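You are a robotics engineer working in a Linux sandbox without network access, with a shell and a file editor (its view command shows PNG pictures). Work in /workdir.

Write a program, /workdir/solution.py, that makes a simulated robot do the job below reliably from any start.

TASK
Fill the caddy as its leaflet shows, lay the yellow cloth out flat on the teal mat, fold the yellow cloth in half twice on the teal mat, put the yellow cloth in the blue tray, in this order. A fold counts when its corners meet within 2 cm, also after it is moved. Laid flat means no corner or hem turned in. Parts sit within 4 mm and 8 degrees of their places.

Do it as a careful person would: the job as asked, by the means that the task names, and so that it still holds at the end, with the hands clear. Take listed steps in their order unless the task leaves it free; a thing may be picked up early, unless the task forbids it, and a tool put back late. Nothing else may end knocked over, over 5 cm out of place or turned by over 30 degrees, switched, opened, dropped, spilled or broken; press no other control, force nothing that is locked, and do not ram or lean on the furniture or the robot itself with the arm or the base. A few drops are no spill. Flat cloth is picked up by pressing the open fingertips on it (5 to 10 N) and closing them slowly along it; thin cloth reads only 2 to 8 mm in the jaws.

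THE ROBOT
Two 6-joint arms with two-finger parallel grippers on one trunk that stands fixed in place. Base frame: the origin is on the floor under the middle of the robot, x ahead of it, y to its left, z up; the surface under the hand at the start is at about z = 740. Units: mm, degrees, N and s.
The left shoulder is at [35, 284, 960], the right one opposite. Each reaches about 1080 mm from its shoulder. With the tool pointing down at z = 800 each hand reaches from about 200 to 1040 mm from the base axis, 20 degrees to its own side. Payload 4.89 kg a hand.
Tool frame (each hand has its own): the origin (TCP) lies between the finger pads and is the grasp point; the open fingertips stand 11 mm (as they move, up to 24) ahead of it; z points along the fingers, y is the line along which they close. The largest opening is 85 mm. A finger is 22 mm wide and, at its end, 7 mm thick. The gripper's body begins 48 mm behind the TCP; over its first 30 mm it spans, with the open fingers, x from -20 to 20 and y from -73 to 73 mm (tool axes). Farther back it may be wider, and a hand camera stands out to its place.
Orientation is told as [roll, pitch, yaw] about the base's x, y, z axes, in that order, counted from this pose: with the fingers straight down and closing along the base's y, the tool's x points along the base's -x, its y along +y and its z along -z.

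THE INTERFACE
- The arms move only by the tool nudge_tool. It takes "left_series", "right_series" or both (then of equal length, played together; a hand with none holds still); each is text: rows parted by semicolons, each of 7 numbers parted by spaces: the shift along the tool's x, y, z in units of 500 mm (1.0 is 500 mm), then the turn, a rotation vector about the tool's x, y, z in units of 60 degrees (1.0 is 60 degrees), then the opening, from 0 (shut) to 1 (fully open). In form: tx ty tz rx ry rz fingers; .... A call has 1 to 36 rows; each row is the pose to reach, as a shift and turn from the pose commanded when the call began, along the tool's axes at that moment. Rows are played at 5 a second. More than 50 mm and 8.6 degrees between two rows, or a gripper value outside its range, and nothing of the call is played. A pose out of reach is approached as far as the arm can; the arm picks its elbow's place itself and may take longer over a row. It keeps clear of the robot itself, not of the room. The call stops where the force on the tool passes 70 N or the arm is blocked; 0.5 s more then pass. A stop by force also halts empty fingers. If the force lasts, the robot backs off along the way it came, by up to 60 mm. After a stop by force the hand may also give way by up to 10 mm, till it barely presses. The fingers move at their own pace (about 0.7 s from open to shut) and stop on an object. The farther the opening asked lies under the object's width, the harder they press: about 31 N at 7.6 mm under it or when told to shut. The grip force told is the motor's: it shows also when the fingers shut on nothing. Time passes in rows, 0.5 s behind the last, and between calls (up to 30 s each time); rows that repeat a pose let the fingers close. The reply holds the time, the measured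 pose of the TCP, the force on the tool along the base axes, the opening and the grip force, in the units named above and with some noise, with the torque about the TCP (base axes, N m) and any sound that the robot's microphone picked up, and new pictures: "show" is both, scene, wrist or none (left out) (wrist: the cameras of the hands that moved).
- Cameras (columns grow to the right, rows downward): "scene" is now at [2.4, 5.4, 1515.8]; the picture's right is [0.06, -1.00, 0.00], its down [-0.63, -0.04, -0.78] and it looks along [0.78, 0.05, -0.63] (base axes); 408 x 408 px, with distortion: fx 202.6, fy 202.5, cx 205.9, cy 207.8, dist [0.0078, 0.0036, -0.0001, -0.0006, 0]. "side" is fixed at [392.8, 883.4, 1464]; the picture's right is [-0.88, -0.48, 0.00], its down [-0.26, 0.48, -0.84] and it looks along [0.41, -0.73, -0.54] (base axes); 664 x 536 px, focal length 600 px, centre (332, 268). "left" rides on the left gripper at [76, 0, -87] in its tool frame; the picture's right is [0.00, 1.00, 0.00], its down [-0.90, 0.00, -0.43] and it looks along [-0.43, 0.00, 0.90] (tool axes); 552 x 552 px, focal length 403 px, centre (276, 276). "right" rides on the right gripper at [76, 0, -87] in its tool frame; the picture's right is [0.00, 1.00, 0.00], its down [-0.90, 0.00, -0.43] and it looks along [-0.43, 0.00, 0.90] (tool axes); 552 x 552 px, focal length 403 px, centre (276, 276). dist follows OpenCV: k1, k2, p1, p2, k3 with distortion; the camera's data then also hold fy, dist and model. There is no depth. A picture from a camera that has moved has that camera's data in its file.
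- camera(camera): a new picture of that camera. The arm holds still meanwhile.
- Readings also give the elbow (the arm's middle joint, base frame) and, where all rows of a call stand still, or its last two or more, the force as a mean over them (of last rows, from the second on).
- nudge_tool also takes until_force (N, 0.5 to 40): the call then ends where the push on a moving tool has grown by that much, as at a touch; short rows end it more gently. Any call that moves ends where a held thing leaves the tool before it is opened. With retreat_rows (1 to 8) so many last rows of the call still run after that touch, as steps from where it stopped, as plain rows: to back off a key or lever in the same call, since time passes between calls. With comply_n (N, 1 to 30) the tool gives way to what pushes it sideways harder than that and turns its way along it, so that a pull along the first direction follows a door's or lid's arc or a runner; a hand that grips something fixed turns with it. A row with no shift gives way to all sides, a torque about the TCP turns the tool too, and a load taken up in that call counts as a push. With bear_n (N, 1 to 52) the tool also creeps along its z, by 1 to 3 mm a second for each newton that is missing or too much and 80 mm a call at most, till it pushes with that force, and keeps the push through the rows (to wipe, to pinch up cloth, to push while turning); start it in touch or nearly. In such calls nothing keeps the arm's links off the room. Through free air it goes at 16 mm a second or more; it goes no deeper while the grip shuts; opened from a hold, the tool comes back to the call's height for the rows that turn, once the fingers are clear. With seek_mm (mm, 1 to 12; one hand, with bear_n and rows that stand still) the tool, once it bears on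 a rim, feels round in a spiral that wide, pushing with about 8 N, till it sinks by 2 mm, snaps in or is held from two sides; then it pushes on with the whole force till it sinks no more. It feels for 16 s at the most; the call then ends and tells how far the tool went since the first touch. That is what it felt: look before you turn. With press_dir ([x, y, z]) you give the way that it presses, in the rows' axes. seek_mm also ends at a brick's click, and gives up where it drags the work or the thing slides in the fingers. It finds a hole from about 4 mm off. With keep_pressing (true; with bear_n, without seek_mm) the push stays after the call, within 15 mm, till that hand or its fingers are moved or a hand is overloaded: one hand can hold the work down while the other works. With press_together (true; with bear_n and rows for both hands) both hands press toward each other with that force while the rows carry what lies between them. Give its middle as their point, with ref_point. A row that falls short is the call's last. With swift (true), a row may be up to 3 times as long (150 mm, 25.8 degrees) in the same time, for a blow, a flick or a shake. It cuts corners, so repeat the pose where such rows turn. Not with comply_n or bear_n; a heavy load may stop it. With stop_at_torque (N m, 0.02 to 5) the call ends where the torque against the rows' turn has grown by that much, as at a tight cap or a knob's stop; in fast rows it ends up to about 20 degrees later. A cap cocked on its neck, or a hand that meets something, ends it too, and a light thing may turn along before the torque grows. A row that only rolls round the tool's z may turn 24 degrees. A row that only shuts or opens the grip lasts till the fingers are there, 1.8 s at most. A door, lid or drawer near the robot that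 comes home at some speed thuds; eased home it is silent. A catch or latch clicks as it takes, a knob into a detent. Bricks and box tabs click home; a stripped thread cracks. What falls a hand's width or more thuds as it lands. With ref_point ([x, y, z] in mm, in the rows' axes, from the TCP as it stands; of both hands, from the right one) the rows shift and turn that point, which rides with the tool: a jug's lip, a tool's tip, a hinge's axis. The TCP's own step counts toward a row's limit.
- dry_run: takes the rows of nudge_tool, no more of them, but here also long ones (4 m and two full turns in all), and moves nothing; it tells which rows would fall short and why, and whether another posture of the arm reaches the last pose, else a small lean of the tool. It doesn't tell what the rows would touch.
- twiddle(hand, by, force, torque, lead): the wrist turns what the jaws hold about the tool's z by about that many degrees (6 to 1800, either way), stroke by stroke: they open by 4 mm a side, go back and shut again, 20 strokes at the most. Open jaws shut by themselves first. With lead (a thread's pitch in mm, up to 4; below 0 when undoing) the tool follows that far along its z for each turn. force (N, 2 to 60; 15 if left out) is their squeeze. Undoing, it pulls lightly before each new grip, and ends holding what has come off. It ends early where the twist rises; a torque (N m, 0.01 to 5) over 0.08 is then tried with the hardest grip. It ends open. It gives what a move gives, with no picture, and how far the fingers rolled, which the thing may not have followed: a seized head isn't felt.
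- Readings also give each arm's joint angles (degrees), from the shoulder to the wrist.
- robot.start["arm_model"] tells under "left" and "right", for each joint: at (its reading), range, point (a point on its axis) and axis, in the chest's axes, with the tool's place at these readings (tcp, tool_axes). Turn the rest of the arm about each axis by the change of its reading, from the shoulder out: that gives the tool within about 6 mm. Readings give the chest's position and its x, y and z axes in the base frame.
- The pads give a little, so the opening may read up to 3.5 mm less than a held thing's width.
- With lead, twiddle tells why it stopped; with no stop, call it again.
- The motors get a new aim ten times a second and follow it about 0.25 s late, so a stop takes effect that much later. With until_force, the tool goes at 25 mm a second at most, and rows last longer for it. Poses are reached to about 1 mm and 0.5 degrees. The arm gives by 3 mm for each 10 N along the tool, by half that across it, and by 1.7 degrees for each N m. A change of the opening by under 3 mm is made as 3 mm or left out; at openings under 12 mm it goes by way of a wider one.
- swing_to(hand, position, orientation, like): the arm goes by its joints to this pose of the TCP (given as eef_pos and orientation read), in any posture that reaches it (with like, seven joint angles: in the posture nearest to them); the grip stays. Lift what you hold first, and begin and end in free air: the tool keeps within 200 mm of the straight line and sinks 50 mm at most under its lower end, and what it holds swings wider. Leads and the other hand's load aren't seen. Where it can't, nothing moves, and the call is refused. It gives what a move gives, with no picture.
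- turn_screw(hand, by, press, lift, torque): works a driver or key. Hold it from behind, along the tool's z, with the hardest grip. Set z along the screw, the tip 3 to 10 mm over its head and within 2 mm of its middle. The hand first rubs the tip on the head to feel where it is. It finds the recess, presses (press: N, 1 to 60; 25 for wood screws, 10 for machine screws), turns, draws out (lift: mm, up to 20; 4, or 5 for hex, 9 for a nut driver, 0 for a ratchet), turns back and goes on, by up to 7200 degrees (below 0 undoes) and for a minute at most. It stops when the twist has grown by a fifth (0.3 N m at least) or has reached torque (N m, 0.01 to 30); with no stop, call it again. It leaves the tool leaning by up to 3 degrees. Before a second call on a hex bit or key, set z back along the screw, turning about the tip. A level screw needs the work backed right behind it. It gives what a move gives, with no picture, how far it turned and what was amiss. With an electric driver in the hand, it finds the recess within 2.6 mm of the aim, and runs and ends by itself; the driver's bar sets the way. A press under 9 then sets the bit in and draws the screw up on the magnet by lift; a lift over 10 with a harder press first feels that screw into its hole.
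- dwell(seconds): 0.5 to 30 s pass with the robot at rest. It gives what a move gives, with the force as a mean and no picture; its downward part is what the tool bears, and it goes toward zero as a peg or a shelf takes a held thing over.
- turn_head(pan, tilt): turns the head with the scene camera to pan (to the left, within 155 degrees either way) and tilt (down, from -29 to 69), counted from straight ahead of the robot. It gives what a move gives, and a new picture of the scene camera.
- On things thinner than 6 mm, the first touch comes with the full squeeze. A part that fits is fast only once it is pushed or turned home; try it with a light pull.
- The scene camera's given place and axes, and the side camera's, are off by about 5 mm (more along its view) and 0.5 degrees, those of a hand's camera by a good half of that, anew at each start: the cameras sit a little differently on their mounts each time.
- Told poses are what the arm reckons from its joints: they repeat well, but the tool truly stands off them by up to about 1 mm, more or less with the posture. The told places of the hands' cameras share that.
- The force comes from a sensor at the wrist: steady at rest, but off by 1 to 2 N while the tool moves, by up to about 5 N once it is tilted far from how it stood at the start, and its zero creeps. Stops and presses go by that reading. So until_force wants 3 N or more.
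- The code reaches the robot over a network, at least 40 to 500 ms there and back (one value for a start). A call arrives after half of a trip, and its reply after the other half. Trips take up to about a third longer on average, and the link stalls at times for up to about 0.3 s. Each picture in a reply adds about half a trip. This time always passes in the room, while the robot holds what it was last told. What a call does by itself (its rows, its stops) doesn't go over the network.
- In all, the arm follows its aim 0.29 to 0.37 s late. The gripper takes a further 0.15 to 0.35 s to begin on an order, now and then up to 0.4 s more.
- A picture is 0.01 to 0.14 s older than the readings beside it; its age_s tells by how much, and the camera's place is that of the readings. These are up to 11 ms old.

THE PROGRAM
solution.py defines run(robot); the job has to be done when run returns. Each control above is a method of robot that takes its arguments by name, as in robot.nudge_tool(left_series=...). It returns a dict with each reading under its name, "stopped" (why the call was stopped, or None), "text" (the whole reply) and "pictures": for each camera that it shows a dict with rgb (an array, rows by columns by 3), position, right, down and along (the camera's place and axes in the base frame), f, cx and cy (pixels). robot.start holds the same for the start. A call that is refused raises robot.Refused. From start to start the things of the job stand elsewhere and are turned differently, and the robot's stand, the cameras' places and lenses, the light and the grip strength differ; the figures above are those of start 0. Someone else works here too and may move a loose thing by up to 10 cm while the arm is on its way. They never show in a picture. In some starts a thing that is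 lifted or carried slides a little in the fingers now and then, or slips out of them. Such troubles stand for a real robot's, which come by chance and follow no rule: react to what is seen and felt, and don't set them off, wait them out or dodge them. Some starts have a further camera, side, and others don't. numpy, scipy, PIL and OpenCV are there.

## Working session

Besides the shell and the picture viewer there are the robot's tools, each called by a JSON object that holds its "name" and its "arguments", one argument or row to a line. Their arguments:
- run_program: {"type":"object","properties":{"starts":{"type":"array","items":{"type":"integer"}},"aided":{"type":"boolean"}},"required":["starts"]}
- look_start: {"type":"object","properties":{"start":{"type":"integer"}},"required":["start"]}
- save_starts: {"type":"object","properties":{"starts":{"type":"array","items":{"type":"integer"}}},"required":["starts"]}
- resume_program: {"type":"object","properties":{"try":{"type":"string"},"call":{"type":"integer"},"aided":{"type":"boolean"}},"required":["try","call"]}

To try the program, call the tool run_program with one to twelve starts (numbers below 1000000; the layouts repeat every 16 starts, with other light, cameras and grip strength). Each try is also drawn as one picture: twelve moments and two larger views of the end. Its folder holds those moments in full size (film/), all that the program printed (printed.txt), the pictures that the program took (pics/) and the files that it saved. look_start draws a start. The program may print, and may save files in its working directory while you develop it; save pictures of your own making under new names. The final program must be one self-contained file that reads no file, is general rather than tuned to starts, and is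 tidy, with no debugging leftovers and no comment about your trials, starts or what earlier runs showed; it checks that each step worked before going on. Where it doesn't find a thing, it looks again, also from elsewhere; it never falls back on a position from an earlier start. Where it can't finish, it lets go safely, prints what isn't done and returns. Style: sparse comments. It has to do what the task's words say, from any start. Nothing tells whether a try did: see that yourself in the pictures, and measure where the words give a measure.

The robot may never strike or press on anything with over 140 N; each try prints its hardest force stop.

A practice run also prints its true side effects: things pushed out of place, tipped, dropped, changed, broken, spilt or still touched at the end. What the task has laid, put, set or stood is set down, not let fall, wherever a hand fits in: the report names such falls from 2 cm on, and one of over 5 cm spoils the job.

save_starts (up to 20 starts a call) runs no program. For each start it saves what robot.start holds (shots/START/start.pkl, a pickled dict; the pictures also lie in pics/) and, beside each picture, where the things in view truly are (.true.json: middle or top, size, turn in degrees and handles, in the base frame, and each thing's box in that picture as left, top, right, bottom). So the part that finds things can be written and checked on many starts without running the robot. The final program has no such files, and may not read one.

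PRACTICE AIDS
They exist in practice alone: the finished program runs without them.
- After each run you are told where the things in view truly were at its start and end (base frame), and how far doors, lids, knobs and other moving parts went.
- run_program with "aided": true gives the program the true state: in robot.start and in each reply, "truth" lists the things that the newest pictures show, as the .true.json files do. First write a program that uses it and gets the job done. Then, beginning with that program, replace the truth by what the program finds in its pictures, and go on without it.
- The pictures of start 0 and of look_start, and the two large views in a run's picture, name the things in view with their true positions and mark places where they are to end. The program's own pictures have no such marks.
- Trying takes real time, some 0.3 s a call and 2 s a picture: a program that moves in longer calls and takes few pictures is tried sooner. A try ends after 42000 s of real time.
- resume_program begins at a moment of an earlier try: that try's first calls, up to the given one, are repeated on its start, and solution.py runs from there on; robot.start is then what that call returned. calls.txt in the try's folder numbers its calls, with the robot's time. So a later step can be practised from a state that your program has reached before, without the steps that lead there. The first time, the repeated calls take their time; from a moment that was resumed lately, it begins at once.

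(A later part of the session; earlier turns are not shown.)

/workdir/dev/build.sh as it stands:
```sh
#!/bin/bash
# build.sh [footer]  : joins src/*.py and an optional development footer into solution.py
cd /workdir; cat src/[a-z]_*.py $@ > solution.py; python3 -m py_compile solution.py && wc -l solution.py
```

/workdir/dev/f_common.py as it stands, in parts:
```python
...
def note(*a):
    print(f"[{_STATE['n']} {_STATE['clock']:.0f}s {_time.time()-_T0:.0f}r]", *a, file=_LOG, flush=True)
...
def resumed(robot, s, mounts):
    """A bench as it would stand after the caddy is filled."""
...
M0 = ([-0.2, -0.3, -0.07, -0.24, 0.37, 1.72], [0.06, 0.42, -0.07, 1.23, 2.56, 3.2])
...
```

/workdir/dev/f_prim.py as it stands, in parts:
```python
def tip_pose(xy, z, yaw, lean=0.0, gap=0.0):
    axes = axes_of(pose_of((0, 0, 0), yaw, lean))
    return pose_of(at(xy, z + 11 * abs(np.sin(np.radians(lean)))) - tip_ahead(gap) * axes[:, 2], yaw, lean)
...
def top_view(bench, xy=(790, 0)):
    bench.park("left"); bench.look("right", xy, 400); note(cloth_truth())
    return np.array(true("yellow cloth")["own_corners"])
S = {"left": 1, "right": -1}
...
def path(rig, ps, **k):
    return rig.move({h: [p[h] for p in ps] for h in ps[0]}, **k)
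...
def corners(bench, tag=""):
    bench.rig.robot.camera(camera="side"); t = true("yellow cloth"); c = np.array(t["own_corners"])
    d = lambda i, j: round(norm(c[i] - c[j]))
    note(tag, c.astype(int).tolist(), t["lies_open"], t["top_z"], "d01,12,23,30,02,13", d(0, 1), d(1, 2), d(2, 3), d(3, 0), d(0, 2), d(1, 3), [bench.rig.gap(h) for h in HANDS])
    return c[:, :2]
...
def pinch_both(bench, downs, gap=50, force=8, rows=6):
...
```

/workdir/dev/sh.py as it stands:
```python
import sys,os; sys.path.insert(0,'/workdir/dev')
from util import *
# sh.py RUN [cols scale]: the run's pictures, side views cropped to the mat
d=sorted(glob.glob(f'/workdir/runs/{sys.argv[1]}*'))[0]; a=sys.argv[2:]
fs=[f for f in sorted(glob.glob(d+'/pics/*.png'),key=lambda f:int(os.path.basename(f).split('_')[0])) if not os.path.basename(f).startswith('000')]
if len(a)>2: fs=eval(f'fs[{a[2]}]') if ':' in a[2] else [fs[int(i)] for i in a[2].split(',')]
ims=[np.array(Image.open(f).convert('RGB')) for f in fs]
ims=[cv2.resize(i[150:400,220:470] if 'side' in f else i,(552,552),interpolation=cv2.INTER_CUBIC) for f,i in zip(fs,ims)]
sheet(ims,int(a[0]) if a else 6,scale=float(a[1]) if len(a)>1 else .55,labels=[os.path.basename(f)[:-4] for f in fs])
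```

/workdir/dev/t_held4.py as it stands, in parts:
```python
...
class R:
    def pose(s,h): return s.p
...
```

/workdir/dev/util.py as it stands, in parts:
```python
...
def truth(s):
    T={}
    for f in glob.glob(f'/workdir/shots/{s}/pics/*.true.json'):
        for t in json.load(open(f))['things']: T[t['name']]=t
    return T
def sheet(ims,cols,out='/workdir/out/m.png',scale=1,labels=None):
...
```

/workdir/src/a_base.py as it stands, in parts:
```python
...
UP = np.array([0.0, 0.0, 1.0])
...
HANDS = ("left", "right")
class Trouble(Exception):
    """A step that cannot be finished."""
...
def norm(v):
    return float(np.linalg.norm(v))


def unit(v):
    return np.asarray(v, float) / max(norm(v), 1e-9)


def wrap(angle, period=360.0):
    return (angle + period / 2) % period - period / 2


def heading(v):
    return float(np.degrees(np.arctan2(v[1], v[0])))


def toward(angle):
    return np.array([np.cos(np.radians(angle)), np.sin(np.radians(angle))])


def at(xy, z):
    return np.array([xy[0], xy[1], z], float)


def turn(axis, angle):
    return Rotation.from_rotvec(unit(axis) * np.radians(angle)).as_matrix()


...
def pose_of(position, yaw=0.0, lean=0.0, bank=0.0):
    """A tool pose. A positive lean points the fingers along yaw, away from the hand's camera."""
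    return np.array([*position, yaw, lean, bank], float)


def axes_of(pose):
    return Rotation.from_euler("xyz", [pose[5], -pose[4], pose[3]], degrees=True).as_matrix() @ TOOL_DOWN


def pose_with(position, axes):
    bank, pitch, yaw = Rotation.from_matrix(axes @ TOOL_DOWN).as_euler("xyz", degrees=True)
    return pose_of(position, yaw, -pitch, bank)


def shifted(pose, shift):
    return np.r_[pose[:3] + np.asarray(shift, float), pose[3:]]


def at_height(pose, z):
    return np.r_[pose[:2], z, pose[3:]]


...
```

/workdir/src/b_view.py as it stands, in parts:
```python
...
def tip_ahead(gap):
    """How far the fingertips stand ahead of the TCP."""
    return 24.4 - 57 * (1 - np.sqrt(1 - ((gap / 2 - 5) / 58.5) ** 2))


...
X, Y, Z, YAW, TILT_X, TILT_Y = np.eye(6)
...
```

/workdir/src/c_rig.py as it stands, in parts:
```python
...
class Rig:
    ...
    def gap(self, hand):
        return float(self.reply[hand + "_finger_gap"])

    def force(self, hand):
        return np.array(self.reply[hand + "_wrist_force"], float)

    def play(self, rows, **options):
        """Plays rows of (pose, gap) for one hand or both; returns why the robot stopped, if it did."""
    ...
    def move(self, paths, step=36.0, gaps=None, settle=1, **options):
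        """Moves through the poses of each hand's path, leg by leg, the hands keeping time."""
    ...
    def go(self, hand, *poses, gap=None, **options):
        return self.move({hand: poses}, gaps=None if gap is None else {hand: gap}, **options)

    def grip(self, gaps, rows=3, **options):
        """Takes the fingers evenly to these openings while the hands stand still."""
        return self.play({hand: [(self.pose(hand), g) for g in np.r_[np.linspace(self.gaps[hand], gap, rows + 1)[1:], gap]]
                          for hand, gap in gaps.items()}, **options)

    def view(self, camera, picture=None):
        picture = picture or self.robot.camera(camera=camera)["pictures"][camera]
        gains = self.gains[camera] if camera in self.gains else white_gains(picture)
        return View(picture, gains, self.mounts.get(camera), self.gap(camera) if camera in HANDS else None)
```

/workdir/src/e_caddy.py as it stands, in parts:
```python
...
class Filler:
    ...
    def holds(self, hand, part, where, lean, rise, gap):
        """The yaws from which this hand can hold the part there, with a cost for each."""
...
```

View /workdir/out/m.png

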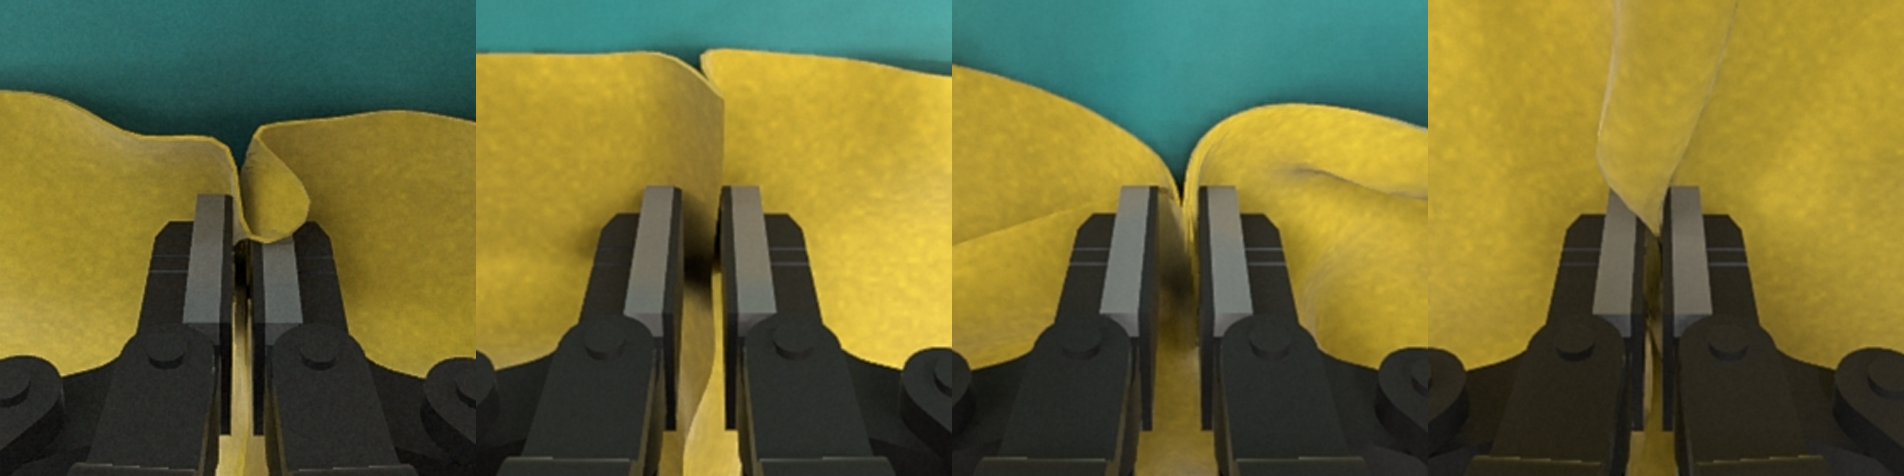

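```bash
cd /workdir && cat >> dev/f_prim.py <<'EOF'
def shut(bench, hands, force=4):
    rig = bench.rig
    for k in range(4):
        note("shut", k, [(rig.gap(h), rig.reply[h + "_gripper_force"], rig.force(h)[2]) for h in hands])
        if all(rig.reply[h + "_gripper_force"] > 22 and rig.gap(h) < 6 for h in hands): break
        rig.play({h: [(shifted(rig.pose(h), 0.6 * k * UP), 0)] * 3 for h in hands})
def pinch_corners(bench, holds, gap=44, force=8, n=10):
    """holds: hand -> (place of the inner finger, inward heading, yaw)"""
    rig = bench.rig
    downs = {h: tip_pose(xy - toward(u) * gap / 2, 742, yaw, 0, gap) for h, (xy, u, yaw) in holds.items()}
    rig.move({h: [shifted(d, 70 * UP), shifted(d, 12 * UP)] for h, d in downs.items()}, gaps={h: gap for h in downs}, settle=2)
    for h, d in downs.items():
        rig.go(h, shifted(d, -3 * UP), step=4, until_force=3)
    ks = np.r_[0, 0, 0, np.linspace(0, 1, n + 1)[1:], 1, 1, 1, 1]
    rig.play({h: [(shifted(rig.pose(h), at(toward(holds[h][1]) * gap / 2 * a, 0)), gap * (1 - k)) for a, k in zip(np.r_[0, ks], ks)] for h in downs}, bear_n=force)
    shut(bench, list(downs))
def unpinch_corners(bench, inward, wide=70, force=7, n=10, g0=14):
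    rig = bench.rig
    for h in inward:
        rig.go(h, at_height(rig.pose(h), 742 + 24.4 - 3), step=4, until_force=3)
    rig.play({h: [(shifted(rig.pose(h), at(-toward(u) * 6 * k, 0)), g0) for k in (0.3, 0.7, 1, 1)] for h, u in inward.items()})
    gs = np.r_[g0, g0, np.linspace(g0, wide, n + 1), wide, wide]
    here = {h: rig.pose(h) for h in inward}
    rig.play({h: [(shifted(here[h], at(-toward(u) * (a - g0) / 2, tip_ahead(a) - tip_ahead(g0))), g) for a, g in zip(np.r_[g0, gs], gs)] for h, u in inward.items()}, bear_n=force)
    note("unpinched", [((rig.pose(h) - here[h])[:3], rig.force(h), rig.gap(h), rig.reply[h + "_ft_torque"]) for h in inward], rig.reply["stopped"])
    rig.move({h: [shifted(rig.pose(h), 80 * UP)] for h in inward}, step=20, settle=2)
def fold2(bench, c, dx, h="right"):
    rig = bench.rig; m = c.mean(0) + (dx, 0); w = heading(c[0] + c[1] - c[2] - c[3]) - 90
    pinch_both(bench, {h: tip_pose(m, 742, w, 0, 50)}); shut(bench, [h]); corners(bench, "pinched")
    rig.go(h, pose_of((*m, 860)), pose_of((*m, 940)), pose_of((m[0], 130, 935)), step=20, settle=2); corners(bench, "up"); rig.view(h)
    rig.go(h, pose_of((m[0], 10, 868)), pose_of((m[0], -55, 800)), pose_of((m[0], -85, 778)), step=18, settle=2); corners(bench, "down")
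    rig.grip({h: 30}, rows=1); rig.go(h, shifted(rig.pose(h), (0, -10, 120)))
    top_view(bench, (760, 0)); corners(bench, "fold 2")
EOF
cat > dev/f_x.py <<'EOF'
def crease(bench, c):
    rig = bench.rig
    a, b = (c[0] + c[1]) / 2, (c[2] + c[3]) / 2; e = unit(a - b); m = (a + b) / 2; w = heading(e) - 90; half = 112
    rig.move({"right": [pose_of((800, -110, 880), 90)], "left": [pose_of((820, 170, 880), -90)]})
    pinch_both(bench, {h: tip_pose(m + half * S[h] * e, 742, w - 90 * S[h], 0, 50) for h in HANDS}); shut(bench, HANDS)
    corners(bench, "pinched")
    def both(x, z): return {h: pose_of((x, half * S[h], z), -90 * S[h]) for h in HANDS}
    path(rig, [both(820, 860), both(830, 925), both(870, 920)], step=20, settle=2); corners(bench, "up")
    path(rig, [both(780, 868), both(720, 800), both(690, 775)], step=18, settle=2); corners(bench, "down")
    rig.grip({"left": 30, "right": 30}, rows=1)
    rig.move({h: [shifted(rig.pose(h), (-10, 0, 120))] for h in HANDS}, step=20)
    top_view(bench, (760, 0)); fold2(bench, corners(bench, "fold 1"), -70)
def drape(bench, c):
    rig = bench.rig; U = {"left": -45, "right": 45}; Y = {"left": -135, "right": 135}
    rig.move({"right": [pose_of((720, -110, 880), 135)], "left": [pose_of((720, 170, 880), -135)]})
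    pinch_corners(bench, {h: (c[k] + 56 * toward(U[h]), U[h], Y[h]) for h, k in zip(HANDS, (0, 3))})
    corners(bench, "pinched"); rig.view("left"); rig.view("right")
    def both(x, z): return {h: pose_of((x, 105 * S[h], z), Y[h]) for h in HANDS}
    path(rig, [both(725, 800), both(760, 900), both(760, 1035), both(590, 1035)], step=22, settle=2); corners(bench, "up"); note(rig.force("left"), rig.force("right"))
    path(rig, [both(690, 980), both(830, 850)], step=20, settle=1); corners(bench, "out")
    path(rig, [both(790, 860), both(750, 825)], step=15, settle=2); c = corners(bench, "back"); rig.view("left"); rig.view("right")
    goal = {h: pose_of(at(c[k] + 55 * toward(U[h]), 775), Y[h]) for h, k in zip(HANDS, (1, 2))}; note(goal)
    path(rig, [{h: shifted(g, (8, 0, 18)) for h, g in goal.items()}, goal], step=10, settle=2); corners(bench, "placed"); rig.view("left"); rig.view("right")
    unpinch_corners(bench, U); rig.view("left"); rig.view("right")
    top_view(bench, (760, 0)); fold2(bench, corners(bench, "fold 1"), 70)
def run(robot):
  try:
    bench = resumed(robot, 0, M0); rig = bench.rig; note(robot.start["clock"], rig.reply["left_eef_pos"])
    c = corners(bench)
    import os
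    if os.path.exists("/workdir/out/flag"): os.remove("/workdir/out/flag"); crease(bench, c)
    else: drape(bench, c)
  except Exception:
        note(_tb.format_exc()); print(_tb.format_exc()[-600:])
EOF
python3 - <<'EOF'
s=open('/workdir/dev/f_x.py').read()
s=s.replace('''    import os
    if os.path.exists("/workdir/out/flag"): os.remove("/workdir/out/flag"); crease(bench, c)
    else: drape(bench, c)
''','''    (crease if "left" not in robot.start["pictures"] else drape)(bench, c)
''')
open('/workdir/dev/f_x.py','w').write(s)
EOF
dev/build.sh dev/f_common.py dev/f_prim.py dev/f_x.py; sed -n 258,262p runs/021_start0/calls.txt; python3 -c "
import json
for l in open('/workdir/runs/021_start0/truth.jsonl'):
    r=json.loads(l)
    if 10<=r['n']<=14: print(r['n']+248,r['name'],r['opts'])"
```

```text
1308 solution.py
258 637.2 s nudge_tool
259 639.1 s nudge_tool
260 639.2 s camera
261 639.5 s camera
262 642.4 s nudge_tool
258 nudge_tool {'bear_n': 4, 'press_dir': [0.30901699437494745, 0.0, 0.9510565162951538]}
259 nudge_tool {}
260 camera {'camera': 'left'}
261 camera {'camera': 'side'}
262 nudge_tool {}
```

{"name": "resume_program", "arguments": {
  "try": "021_start0",
  "call": 260,
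  "aided": true
}}

```text
start 0: the program ran to its end; ended at 741 s after 55 calls; force stops 0; side effects: none; picture: runs/022_start0/film.png
truly, at the start (base frame, mm): pouring caddy middle [871.0, 415.0, 762.0], turned 125.0 degrees; three-well mould middle [823.0, -18.0, 750.0], turned 68.0 degrees; pink silicone cup middle [654.0, -118.0, 773.0], turned -98.0 degrees; pink mica pot middle [838.0, 134.0, 762.0], turned 105.0 degrees; pink stirring rod middle [633.0, 283.0, 800.0], turned 4.0 degrees; white silicone cup middle [962.0, 85.0, 773.0], turned 92.0 degrees; white mica pot middle [765.0, 91.0, 762.0], turned -23.0 degrees; white stirring rod middle [629.0, 339.0, 800.0], turned 4.0 degrees; yellow cloth middle [979.0, -329.0, 760.0], its own corners [[910.0, -360.0, 743.0], [994.0, -433.0, 750.0], [1000.0, -312.0, 784.0], [946.0, -191.0, 741.0]], 27% lying open; teal mat top [820.0, 0.0, 742.0], turned -90.0 degrees; pour tray top [730.0, -335.0, 744.0], turned -90.0 degrees; rod block middle [631.0, 311.0, 757.0], turned -86.0 degrees; blue tray middle [730.0, -335.0, 751.0], turned -90.0 degrees
truly, at the end (base frame, mm): pouring caddy middle [872.0, 413.0, 762.0], turned 125.0 degrees; three-well mould middle [909.0, 440.0, 760.0], turned 125.0 degrees; pink silicone cup middle [882.0, 325.0, 783.0], turned -74.0 degrees; pink mica pot middle [959.0, 369.0, 772.0], turned 103.0 degrees; pink stirring rod middle [844.0, 365.0, 807.0], turned 56.0 degrees; white silicone cup middle [792.0, 454.0, 783.0], turned 78.0 degrees; white mica pot middle [862.0, 511.0, 772.0], turned -18.0 degrees; white stirring rod middle [818.0, 404.0, 807.0], turned 18.0 degrees; yellow cloth middle [778.0, -4.0, 754.0], its own corners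 [[749.0, 94.0, 743.0], [775.0, -60.0, 743.0], [797.0, 31.0, 743.0], [774.0, -66.0, 742.0]], 24% lying open; teal mat top [820.0, 0.0, 742.0], turned -90.0 degrees; pour tray top [725.0, -351.0, 744.0], turned -91.0 degrees; rod block middle [631.0, 311.0, 757.0], turned -86.0 degrees; blue tray middle [725.0, -351.0, 751.0], turned -91.0 degrees
```

{"name": "resume_program", "arguments": {
  "try": "021_start0",
  "call": 261,
  "aided": true
}}

```text
start 0: the program ran to its end; ended at 708 s after 37 calls; force stops 0; side effects: none; picture: runs/023_start0/film.png
truly, at the start (base frame, mm): pouring caddy middle [871.0, 415.0, 762.0], turned 125.0 degrees; three-well mould middle [823.0, -18.0, 750.0], turned 68.0 degrees; pink silicone cup middle [654.0, -118.0, 773.0], turned -98.0 degrees; pink mica pot middle [838.0, 134.0, 762.0], turned 105.0 degrees; pink stirring rod middle [633.0, 283.0, 800.0], turned 4.0 degrees; white silicone cup middle [962.0, 85.0, 773.0], turned 92.0 degrees; white mica pot middle [765.0, 91.0, 762.0], turned -23.0 degrees; white stirring rod middle [629.0, 339.0, 800.0], turned 4.0 degrees; yellow cloth middle [979.0, -329.0, 760.0], its own corners [[910.0, -360.0, 743.0], [994.0, -433.0, 750.0], [1000.0, -312.0, 784.0], [946.0, -191.0, 741.0]], 27% lying open; teal mat top [820.0, 0.0, 742.0], turned -90.0 degrees; pour tray top [730.0, -335.0, 744.0], turned -90.0 degrees; rod block middle [631.0, 311.0, 757.0], turned -86.0 degrees; blue tray middle [730.0, -335.0, 751.0], turned -90.0 degrees
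truly, at the end (base frame, mm): pouring caddy middle [872.0, 413.0, 762.0], turned 125.0 degrees; three-well mould middle [909.0, 440.0, 760.0], turned 125.0 degrees; pink silicone cup middle [882.0, 325.0, 783.0], turned -74.0 degrees; pink mica pot middle [959.0, 369.0, 772.0], turned 103.0 degrees; pink stirring rod middle [844.0, 365.0, 807.0], turned 56.0 degrees; white silicone cup middle [792.0, 454.0, 783.0], turned 78.0 degrees; white mica pot middle [862.0, 511.0, 772.0], turned -18.0 degrees; white stirring rod middle [818.0, 404.0, 807.0], turned 18.0 degrees; yellow cloth middle [732.0, -13.0, 755.0], its own corners [[701.0, 65.0, 744.0], [807.0, 24.0, 747.0], [798.0, 31.0, 744.0], [770.0, -58.0, 743.0]], 27% lying open; teal mat top [820.0, 0.0, 742.0], turned -90.0 degrees; pour tray top [730.0, -335.0, 744.0], turned -90.0 degrees; rod block middle [631.0, 311.0, 757.0], turned -86.0 degrees; blue tray middle [730.0, -335.0, 751.0], turned -90.0 degrees
```

```bash
cd /workdir; cat > dev/lg.sh <<'EOF'
#!/bin/bash
cat /workdir/runs/$1*/log.txt | sed 's/array//g; s/np.float64//g; s/d01,12,23,30,02,13/d/; s/\([0-9]\.[0-9][0-9]\)[0-9]*/\1/g; s/  */ /g' | cut -c1-${2:-240}
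EOF
chmod +x dev/lg.sh; dev/lg.sh 022; echo; dev/lg.sh 023; python3 dev/sh.py 023; cp out/m.png out/m2.png;  python3 dev/sh.py 022 7 0.5
```

```text
[0 0s 50r] 639.2 [970.8, 181.6, 845.7]
[1 0s 51r] [[683, 164, 743], [962, 162, 743], [962, -116, 743], [676, -127, 749]] 0.94 753.0 d 279 278 286 291 395 407 [56.4, 56.1]
[6 654s 85r] shut 0 [(0.7, 0.9, (7.7)), (2.7, 3.3, (8.0))]
[7 655s 93r] shut 1 [(0.7, 1.9, (7.7)), (2.7, 4.1, (8.3))]
[8 657s 101r] shut 2 [(0.7, 1.3, (7.6)), (2.7, 3.7, (8.0))]
[9 658s 110r] shut 3 [(0.7, 1.1, (5.8)), (2.7, 3.2, (5.9))]
[11 660s 123r] pinched [[715, 131, 742], [962, 162, 743], [961, -116, 743], [707, -95, 742]] 0.88 759.0 d 249 278 255 226 349 362 [0.7, 2.0]
[15 667s 155r] up [[538, -120, 779], [726, -41, 744], [561, -163, 795], [586, -109, 999]] 0.26 1024.0 d 207 211 213 225 51 299 [0.3, 2.0]
[15 667s 155r] [ 0.5 -0.1 -0.2] [ 0. -0.4 0.1]
[17 671s 177r] out [[634, -131, 747], [742, -42, 745], [780, -217, 741], [826, -108, 815]] 0.39 840.0 d 140 179 140 205 170 128 [0.3, 2.0]
[19 674s 190r] back [[633, -131, 747], [742, -42, 745], [779, -217, 741], [746, -109, 790]] 0.34 814.0 d 141 179 123 123 170 81 [0.3, 2.0]
[21 674s 193r] {'left': ([ 780.89, -80.89, 775. , -135. , 0. , 0. ]), 'right': ([ 817.89, -178.11, 775. , 135. , 0. , 0. ])}
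[23 680s 221r] placed [[635, -126, 746], [759, -57, 745], [772, -225, 741], [811, -184, 744]] 0.35 772.0 d 142 169 57 185 169 137 [0.3, 2.0]
[29 690s 279r] unpinched [(([-18.6, 18.8, -9.1]), ([ 0.5, -1.9, 6.1]), 70.7, [-0.16, -0.13, -0.01]), (([-19.3, -18.8, -10.5]), ([0.6, 2. , 5.5]), 71.7, [0.08, -0.07, 0.0])] None
[35 703s 295r] ([[628, -113, 742], [736, -47, 743], [733, -241, 741], [772, -222, 745]], 0.35, 775.0, {})
[36 703s 296r] fold 1 [[628, -113, 742], [736, -47, 743], [733, -241, 741], [772, -222, 745]] 0.35 775.0 d 127 194 44 181 166 179 [85.3, 85.3]
[39 710s 313r] pressed [((2.03), ([-1.2, -1.1, 8.1]), [0.18, 0.12, 0.03])]
[40 718s 363r] pinched [(([0.55, 0.25, 5.43]), ([-1.5, 1.5, 8. ]), 2.7)]
[40 718s 363r] shut 0 [(2.7, 13.3, (8.0))]
[41 719s 374r] shut 1 [(2.7, 13.8, (8.1))]
[42 720s 384r] shut 2 [(2.7, 14.1, (7.4))]
[43 722s 395r] shut 3 [(2.7, 13.8, (5.8))]
[45 723s 408r] pinched [[636, -115, 745], [750, -62, 743], [744, -241, 741], [773, -208, 753]] 0.32 778.0 d 126 179 46 166 166 148 [85.3, 2.7]
[47 730s 446r] up [[752, 144, 743], [777, -41, 745], [815, 41, 744], [770, 72, 876]] 0.24 928.0 d 187 90 143 152 121 173 [85.3, 2.7]
[50 734s 476r] down [[751, 89, 743], [776, -60, 742], [796, 31, 744], [774, -69, 742]] 0.23 780.0 d 151 93 102 160 73 9 [85.3, 2.7]
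[54 740s 490r] ([[749, 94, 743], [775, -60, 743], [797, 31, 743], [774, -66, 742]], 0.24, 784.0, {})
[55 740s 491r] fold 2 [[749, 94, 743], [775, -60, 743], [797, 31, 743], [774, -66, 742]] 0.24 784.0 d 156 94 100 162 79 6 [85.3, 85.3]

[0 0s 1r] 639.5 [970.6, 181.4, 845.8]
[1 0s 1r] [[683, 164, 743], [962, 162, 743], [962, -116, 743], [676, -127, 749]] 0.94 753.0 d 279 278 286 291 395 407 [56.4, 56.1]
[6 650s 18r] pressed [((0.53), ([-1.6, 0.3, 9. ]), [0.09, 0.14, -0.01]), ((1.53), ([-2.5, -1.4, 7.1]), [0.09, -0.14, 0.02])]
[7 654s 35r] pinched [(([ 0.57, -0.54, 3.83]), ([-1.9, 0.7, 8.4]), 2.0), (([1.13, 0.14, 4.63]), ([ 0.6, -0.4, 7.9]), 2.0)]
[7 654s 35r] shut 0 [(2.0, 30.7, (8.4)), (2.0, 26.3, (7.9))]
[8 654s 36r] pinched [[708, 169, 743], [944, 163, 743], [946, -120, 744], [691, -121, 749]] 0.82 769.0 d 236 283 255 291 374 380 [2.0, 2.0]
[10 658s 55r] up [[839, 152, 800], [869, 138, 771], [872, -136, 763], [848, -138, 759]] 0.15 913.0 d 44 274 24 293 292 277 [2.0, 2.0]
[12 663s 78r] down [[762, 161, 745], [814, 143, 743], [816, -140, 743], [815, -129, 743]] 0.47 773.0 d 55 283 11 295 306 272 [2.0, 2.0]
[17 675s 95r] ([[764, 160, 745], [814, 143, 743], [816, -140, 743], [815, -129, 743]], 0.5, 771.0, {})
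[18 675s 96r] fold 1 [[764, 160, 745], [814, 143, 743], [816, -140, 743], [815, -129, 743]] 0.5 771.0 d 53 283 11 293 304 272 [85.3, 84.7]
[21 681s 107r] pressed [((1.83), ([-2.5, -1. , 8.2]), [0.01, -0.07, 0.02])]
[22 686s 123r] pinched [(([1.05, 0.6 , 5.33]), ([ 0.2, -0.5, 9.2]), 9.2)]
[22 686s 123r] shut 0 [(9.2, 29.6, (9.2))]
[23 688s 128r] shut 1 [(9.2, 29.5, (9.1))]
[24 689s 132r] shut 2 [(9.2, 29.7, (7.1))]
[25 690s 136r] shut 3 [(9.2, 28.9, (5.4))]
[27 692s 142r] pinched [[767, 144, 745], [815, 128, 743], [815, -119, 743], [815, -109, 743]] 0.45 776.0 d 51 247 10 258 267 237 [85.3, 9.2]
[29 697s 155r] up [[718, 90, 746], [779, 123, 780], [777, 113, 767], [792, 5, 743]] 0.2 922.0 d 77 17 112 113 67 124 [85.3, 9.2]
[32 702s 175r] down [[701, 65, 743], [805, 21, 747], [797, 27, 743], [770, -58, 742]] 0.25 778.0 d 113 11 89 141 103 87 [85.3, 2.0]
[36 708s 188r] ([[701, 65, 744], [807, 24, 747], [798, 31, 744], [770, -58, 743]], 0.27, 777.0, {})
[37 708s 188r] fold 2 [[701, 65, 744], [807, 24, 747], [798, 31, 744], [770, -58, 743]] 0.27 777.0 d 114 12 93 141 103 90 [85.3, 85.3]
```

View /workdir/out/m.png

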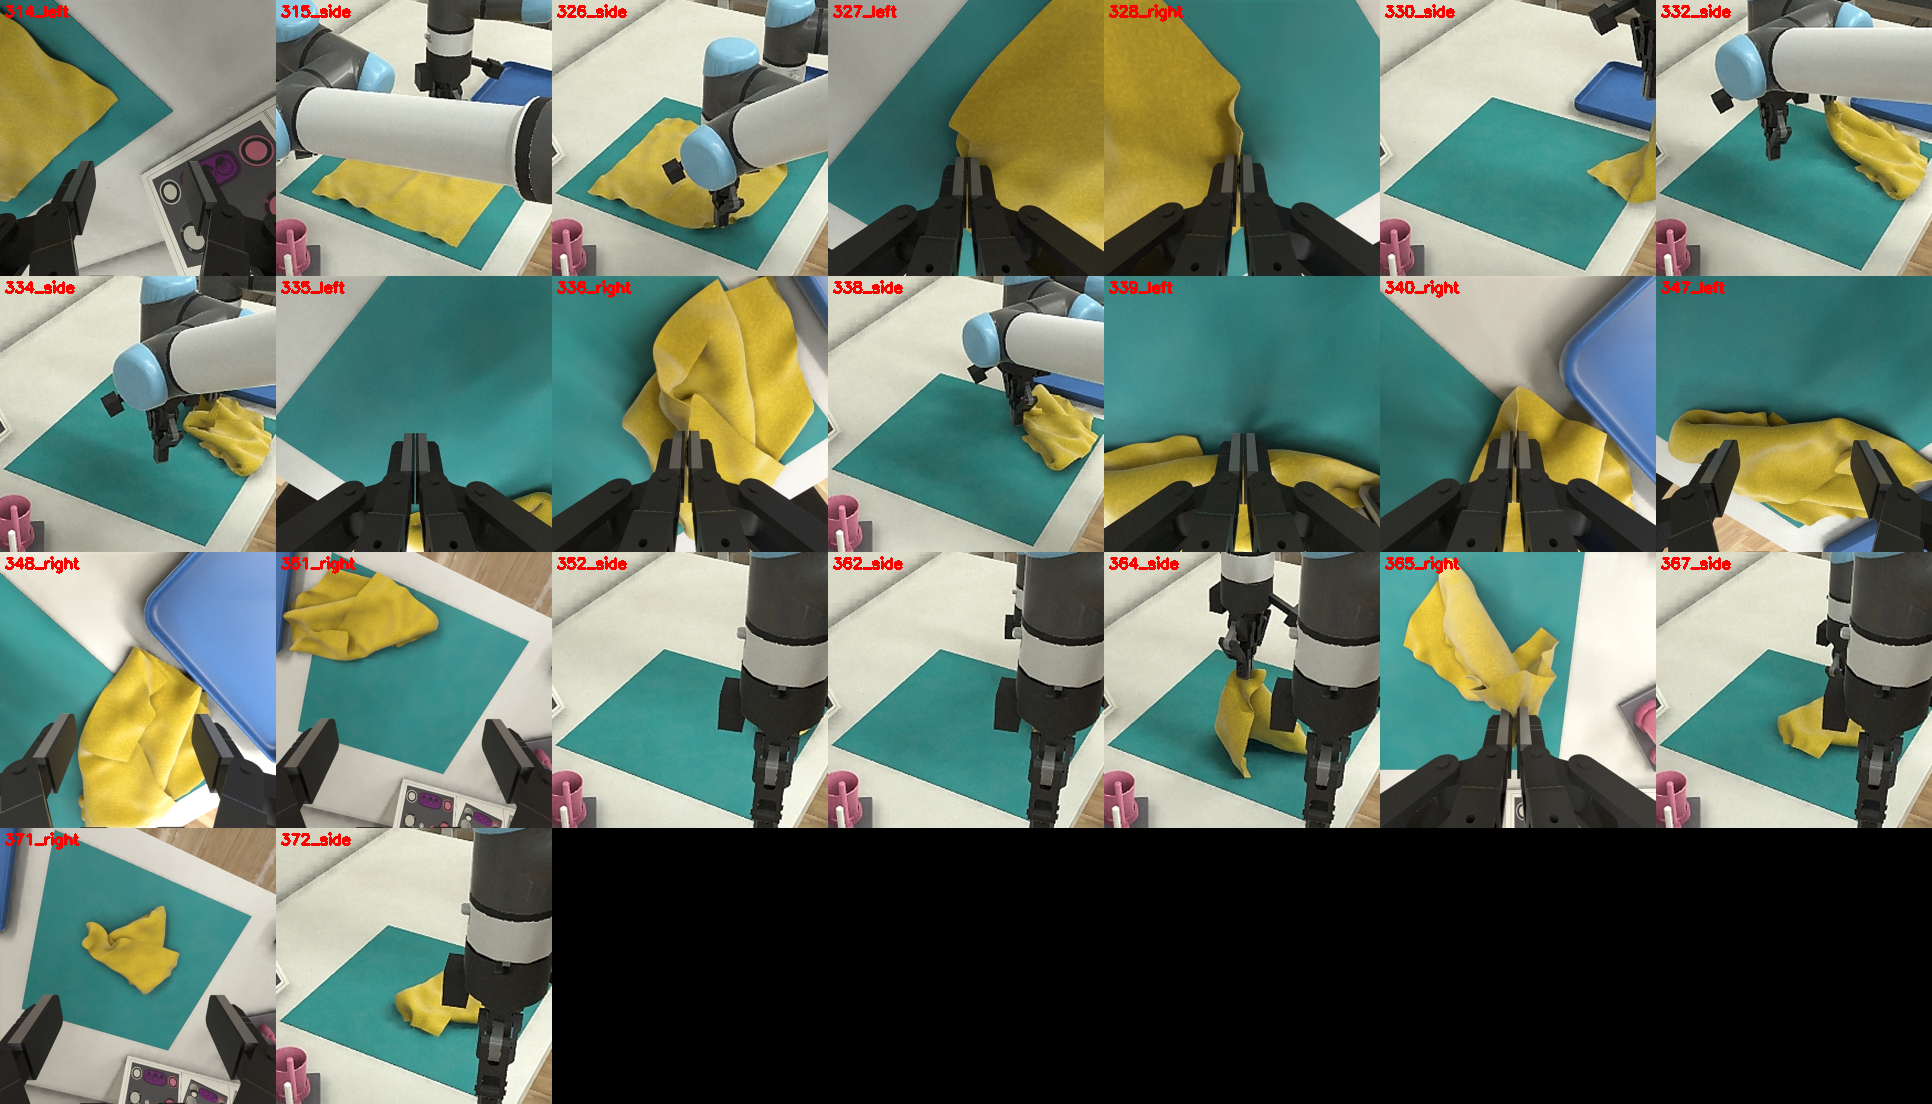

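View /workdir/out/m2.png

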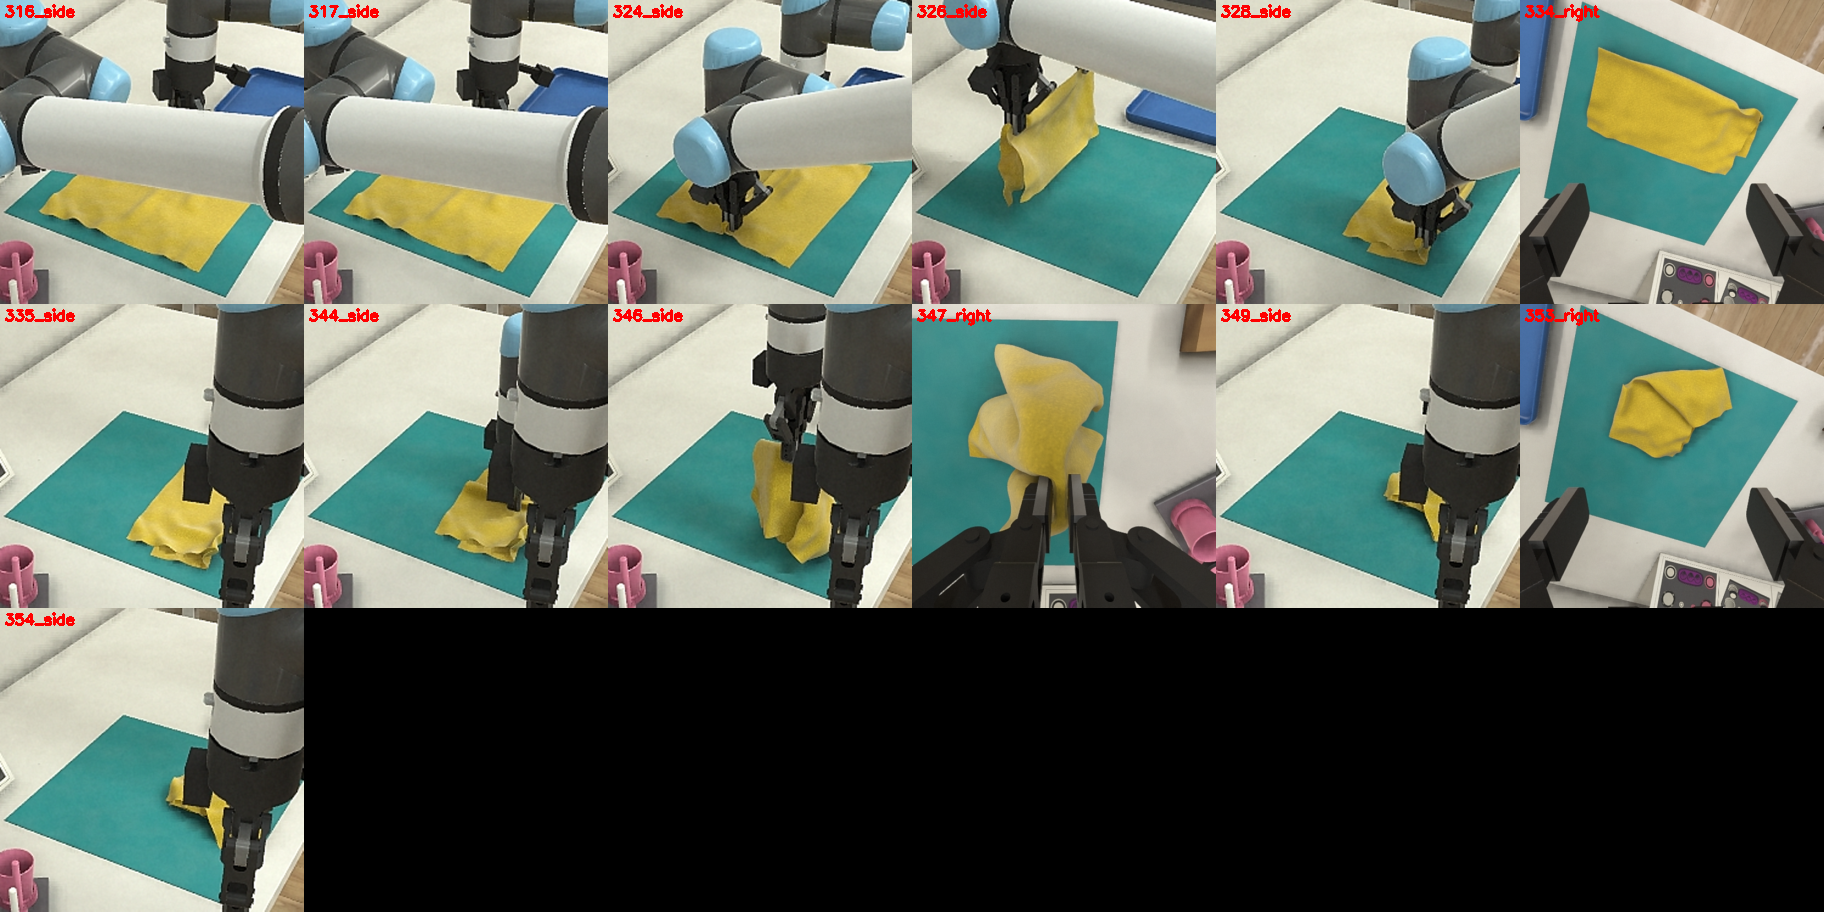

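```bash
cd /workdir && python3 - <<'EOF'
import sys; sys.path.insert(0,'dev')
from util import *
L=lambda f:np.array(Image.open('runs/'+f).convert('RGB'))
z=lambda i:cv2.resize(i,(600,600),interpolation=cv2.INTER_CUBIC)
ims=[z(L('022_start0/pics/327_left.png')[130:430,126:426]),z(L('022_start0/pics/328_right.png')[130:430,126:426]),z(L('023_start0/pics/326_side.png')[200:340,270:410]),z(L('023_start0/pics/334_right.png')[130:350,270:490]),z(L('021_start0/pics/301_side.png')[240:390,255:405]),z(L('021_start0/pics/300_right.png')[40:420,110:490])]
sheet(ims,3)
for l in open('runs/022_start0/truth.jsonl'):
    r=json.loads(l)
    if r['n'] in (6,7,10,14,16,22,40,44,46): print(r['n'],r['opts'],r['stopped'],{k:v for k,v in r.items() if 'grip' in k or 'gap' in k})
EOF
```

```text
6 {'bear_n': 8} None {'left_finger_gap': 0.7, 'left_gripper_force': 0.9, 'right_finger_gap': 2.7, 'right_gripper_force': 3.3}
7 {} None {'left_finger_gap': 0.7, 'left_gripper_force': 1.9, 'right_finger_gap': 2.7, 'right_gripper_force': 4.1}
10 {} None {'left_finger_gap': 0.7, 'left_gripper_force': 0.2, 'right_finger_gap': 2.0, 'right_gripper_force': 30.8}
14 {} None {'left_finger_gap': 0.3, 'left_gripper_force': 0.0, 'right_finger_gap': 2.0, 'right_gripper_force': 30.8}
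16 {} None {'left_finger_gap': 0.3, 'left_gripper_force': 0.0, 'right_finger_gap': 2.0, 'right_gripper_force': 30.7}
22 {} None {'left_finger_gap': 0.3, 'left_gripper_force': 0.1, 'right_finger_gap': 2.0, 'right_gripper_force': 30.8}
40 {'bear_n': 8} None {'left_finger_gap': 85.3, 'left_gripper_force': 0.0, 'right_finger_gap': 2.7, 'right_gripper_force': 13.3}
44 {} None {'left_finger_gap': 85.3, 'left_gripper_force': 0.0, 'right_finger_gap': 2.7, 'right_gripper_force': 12.8}
46 {} None {'left_finger_gap': 85.3, 'left_gripper_force': 0.0, 'right_finger_gap': 2.7, 'right_gripper_force': 13.3}
```

View /workdir/out/m.png

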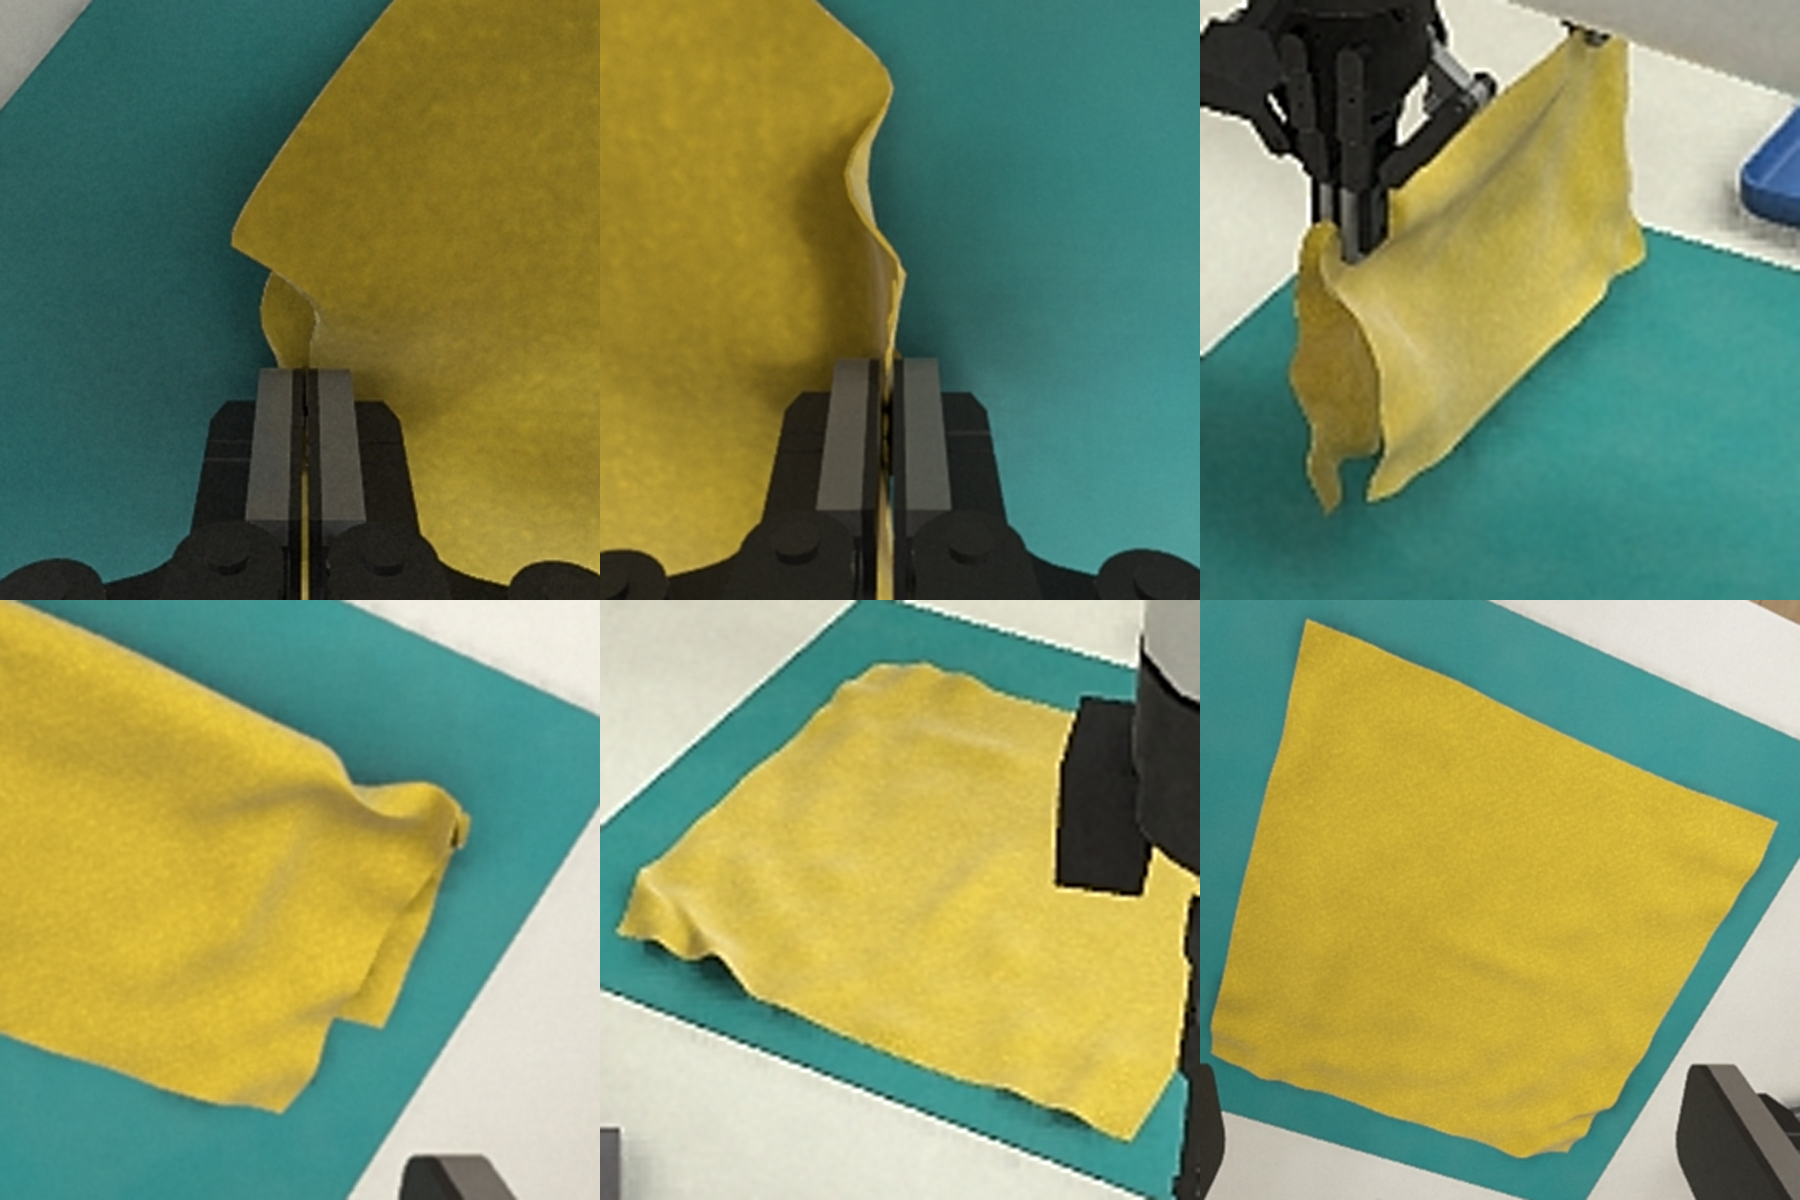

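```bash
cd /workdir && cat >> dev/f_prim.py <<'EOF'
def torque(rig, h): return np.array(rig.reply[h + "_ft_torque"], float)
def press(bench, h, down, gap, force=9, top=6):
    rig = bench.rig
    rig.go(h, shifted(down, 60 * UP), shifted(down, (top + 6) * UP), gap=gap, settle=3)
    f0, t0 = rig.force(h), torque(rig, h)
    rig.go(h, shifted(down, -3 * UP), step=4, until_force=3)
    level(bench, h, gap, f0, t0, force)
def level(bench, h, gap, f0, t0, force=9):
    rig = bench.rig; angle = 0.0
    for k in range(4):
        p = rig.pose(h); axes = axes_of(p); e = at(toward(p[3]), 0)
        q = pose_with(p[:3], turn(e, angle) @ axes) if angle else p
        q[3] = p[3] + wrap(q[3] - p[3])
        rig.play({h: [(q, gap)] * 3}, bear_n=force, press_dir=list(-UP @ axes))
        f = rig.force(h) - f0
        t = (torque(rig, h) - t0 - np.cross(axes[:, 2] * tip_ahead(gap) / 1000, f)) @ e
        s = t / (max(f[2], 1) * (gap / 2 + 3.5) / 1000)
        note("level", h, k, round(f[2], 1), round(t, 3), round(s, 2), rig.pose(h)[2:])
        if abs(s) < 0.35: break
        angle = 1.7 * t * (2.0 if abs(s) > 0.8 else 1.2)
def close(bench, h, drift, gap, force=9, n=10):
    rig = bench.rig; p = rig.pose(h)
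    ks = np.r_[np.linspace(0, 1, n + 1)[1:], 1, 1, 1]
    rig.play({h: [(shifted(p, at(drift * a, 0)), gap * (1 - k)) for a, k in zip(np.r_[0, ks], ks)]}, bear_n=force, press_dir=list(-UP @ axes_of(p)))
    a = (rig.gap(h), rig.reply[h + "_gripper_force"], rig.force(h)[2])
    p = rig.pose(h); rig.play({h: [(shifted(p, z * UP), 0) for z in (1, 2, 2.5, 2.5, 2.5)]})
    note("closed", h, a, (rig.gap(h), rig.reply[h + "_gripper_force"], rig.force(h)[2]))
    return rig.gap(h) > 1.5
def pinch_at(bench, h, inner, u, yaw, gap=44, z=742):
    press(bench, h, tip_pose(inner - toward(u) * gap / 2, z, yaw, 0, gap), gap)
    if not close(bench, h, toward(u) * gap / 2, gap):
        bench.rig.view(h); raise Trouble("empty")
EOF
cat > dev/f_x.py <<'EOF'
def ok(stop):
    if stop: raise Trouble(stop)
def drape(bench, c):
    rig = bench.rig; U = {"left": -45, "right": 45}; Y = {"left": -135, "right": 135}
    rig.move({"right": [pose_of((720, -110, 880), 135)], "left": [pose_of((720, 170, 880), -135)]})
    for h, k in zip(HANDS, (0, 3)): pinch_at(bench, h, c[k] + 58 * toward(U[h]), U[h], Y[h])
    corners(bench, "pinched")
    def both(x, z): return {h: pose_of((x, 103 * S[h], z), Y[h]) for h in HANDS}
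    ok(path(rig, [both(725, 800), both(760, 900), both(760, 1035), both(590, 1035)], step=22, settle=2)); corners(bench, "up"); note(rig.force("left"), rig.force("right"))
    ok(path(rig, [both(690, 980), both(830, 850)], step=20, settle=1)); corners(bench, "out")
    ok(path(rig, [both(790, 860), both(750, 825)], step=15, settle=2)); c = corners(bench, "back"); rig.view("left"); rig.view("right")
    goal = {h: pose_of(at(c[k] + 57 * toward(U[h]), 775), Y[h]) for h, k in zip(HANDS, (1, 2))}; note(goal)
    ok(path(rig, [{h: shifted(g, (8, 0, 18)) for h, g in goal.items()}, goal], step=10, settle=2)); corners(bench, "placed"); rig.view("left"); rig.view("right")
    unpinch_corners(bench, U); rig.view("left"); rig.view("right")
    top_view(bench, (760, 0)); return corners(bench, "fold 1")
def drape2(bench, c):
    rig = bench.rig; h = "right"
    ff = (c[2] + c[3]) / 2; u = heading((c[0] + c[1]) / 2 - ff)
    pinch_at(bench, h, ff + 58 * toward(u) + 72 * toward(u - 90), u, u - 90, z=743); corners(bench, "pinched"); rig.view(h)
    P = lambda y, z: pose_of((770, y, z), 0)
    ok(rig.go(h, P(-60, 820), P(-20, 920), P(-20, 1030), P(-160, 1030), step=22, settle=2)); corners(bench, "up"); rig.view(h)
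    ok(rig.go(h, P(-60, 975), P(80, 845), step=20)); corners(bench, "out")
    ok(rig.go(h, P(40, 855), P(5, 825), step=15, settle=2)); c = corners(bench, "back"); rig.view(h)
    goal = pose_of(at((c[0] + c[1]) / 2 + (72, 57), 777), 0)
    ok(rig.go(h, shifted(goal, (0, 8, 18)), goal, step=10, settle=2)); corners(bench, "placed"); rig.view(h)
    unpinch_corners(bench, {h: 90}); rig.view(h)
    top_view(bench, (760, 0)); return corners(bench, "fold 2")
def run(robot):
  try:
    bench = resumed(robot, 0, M0); rig = bench.rig
    c = drape(bench, corners(bench))
    if max(norm(c[0] - c[1]), norm(c[2] - c[3])) < 30: c = drape2(bench, c)
  except Exception:
        note(_tb.format_exc()); print(_tb.format_exc()[-300:])
EOF
dev/build.sh dev/f_common.py dev/f_prim.py dev/f_x.py
```

```text
1342 solution.py
```

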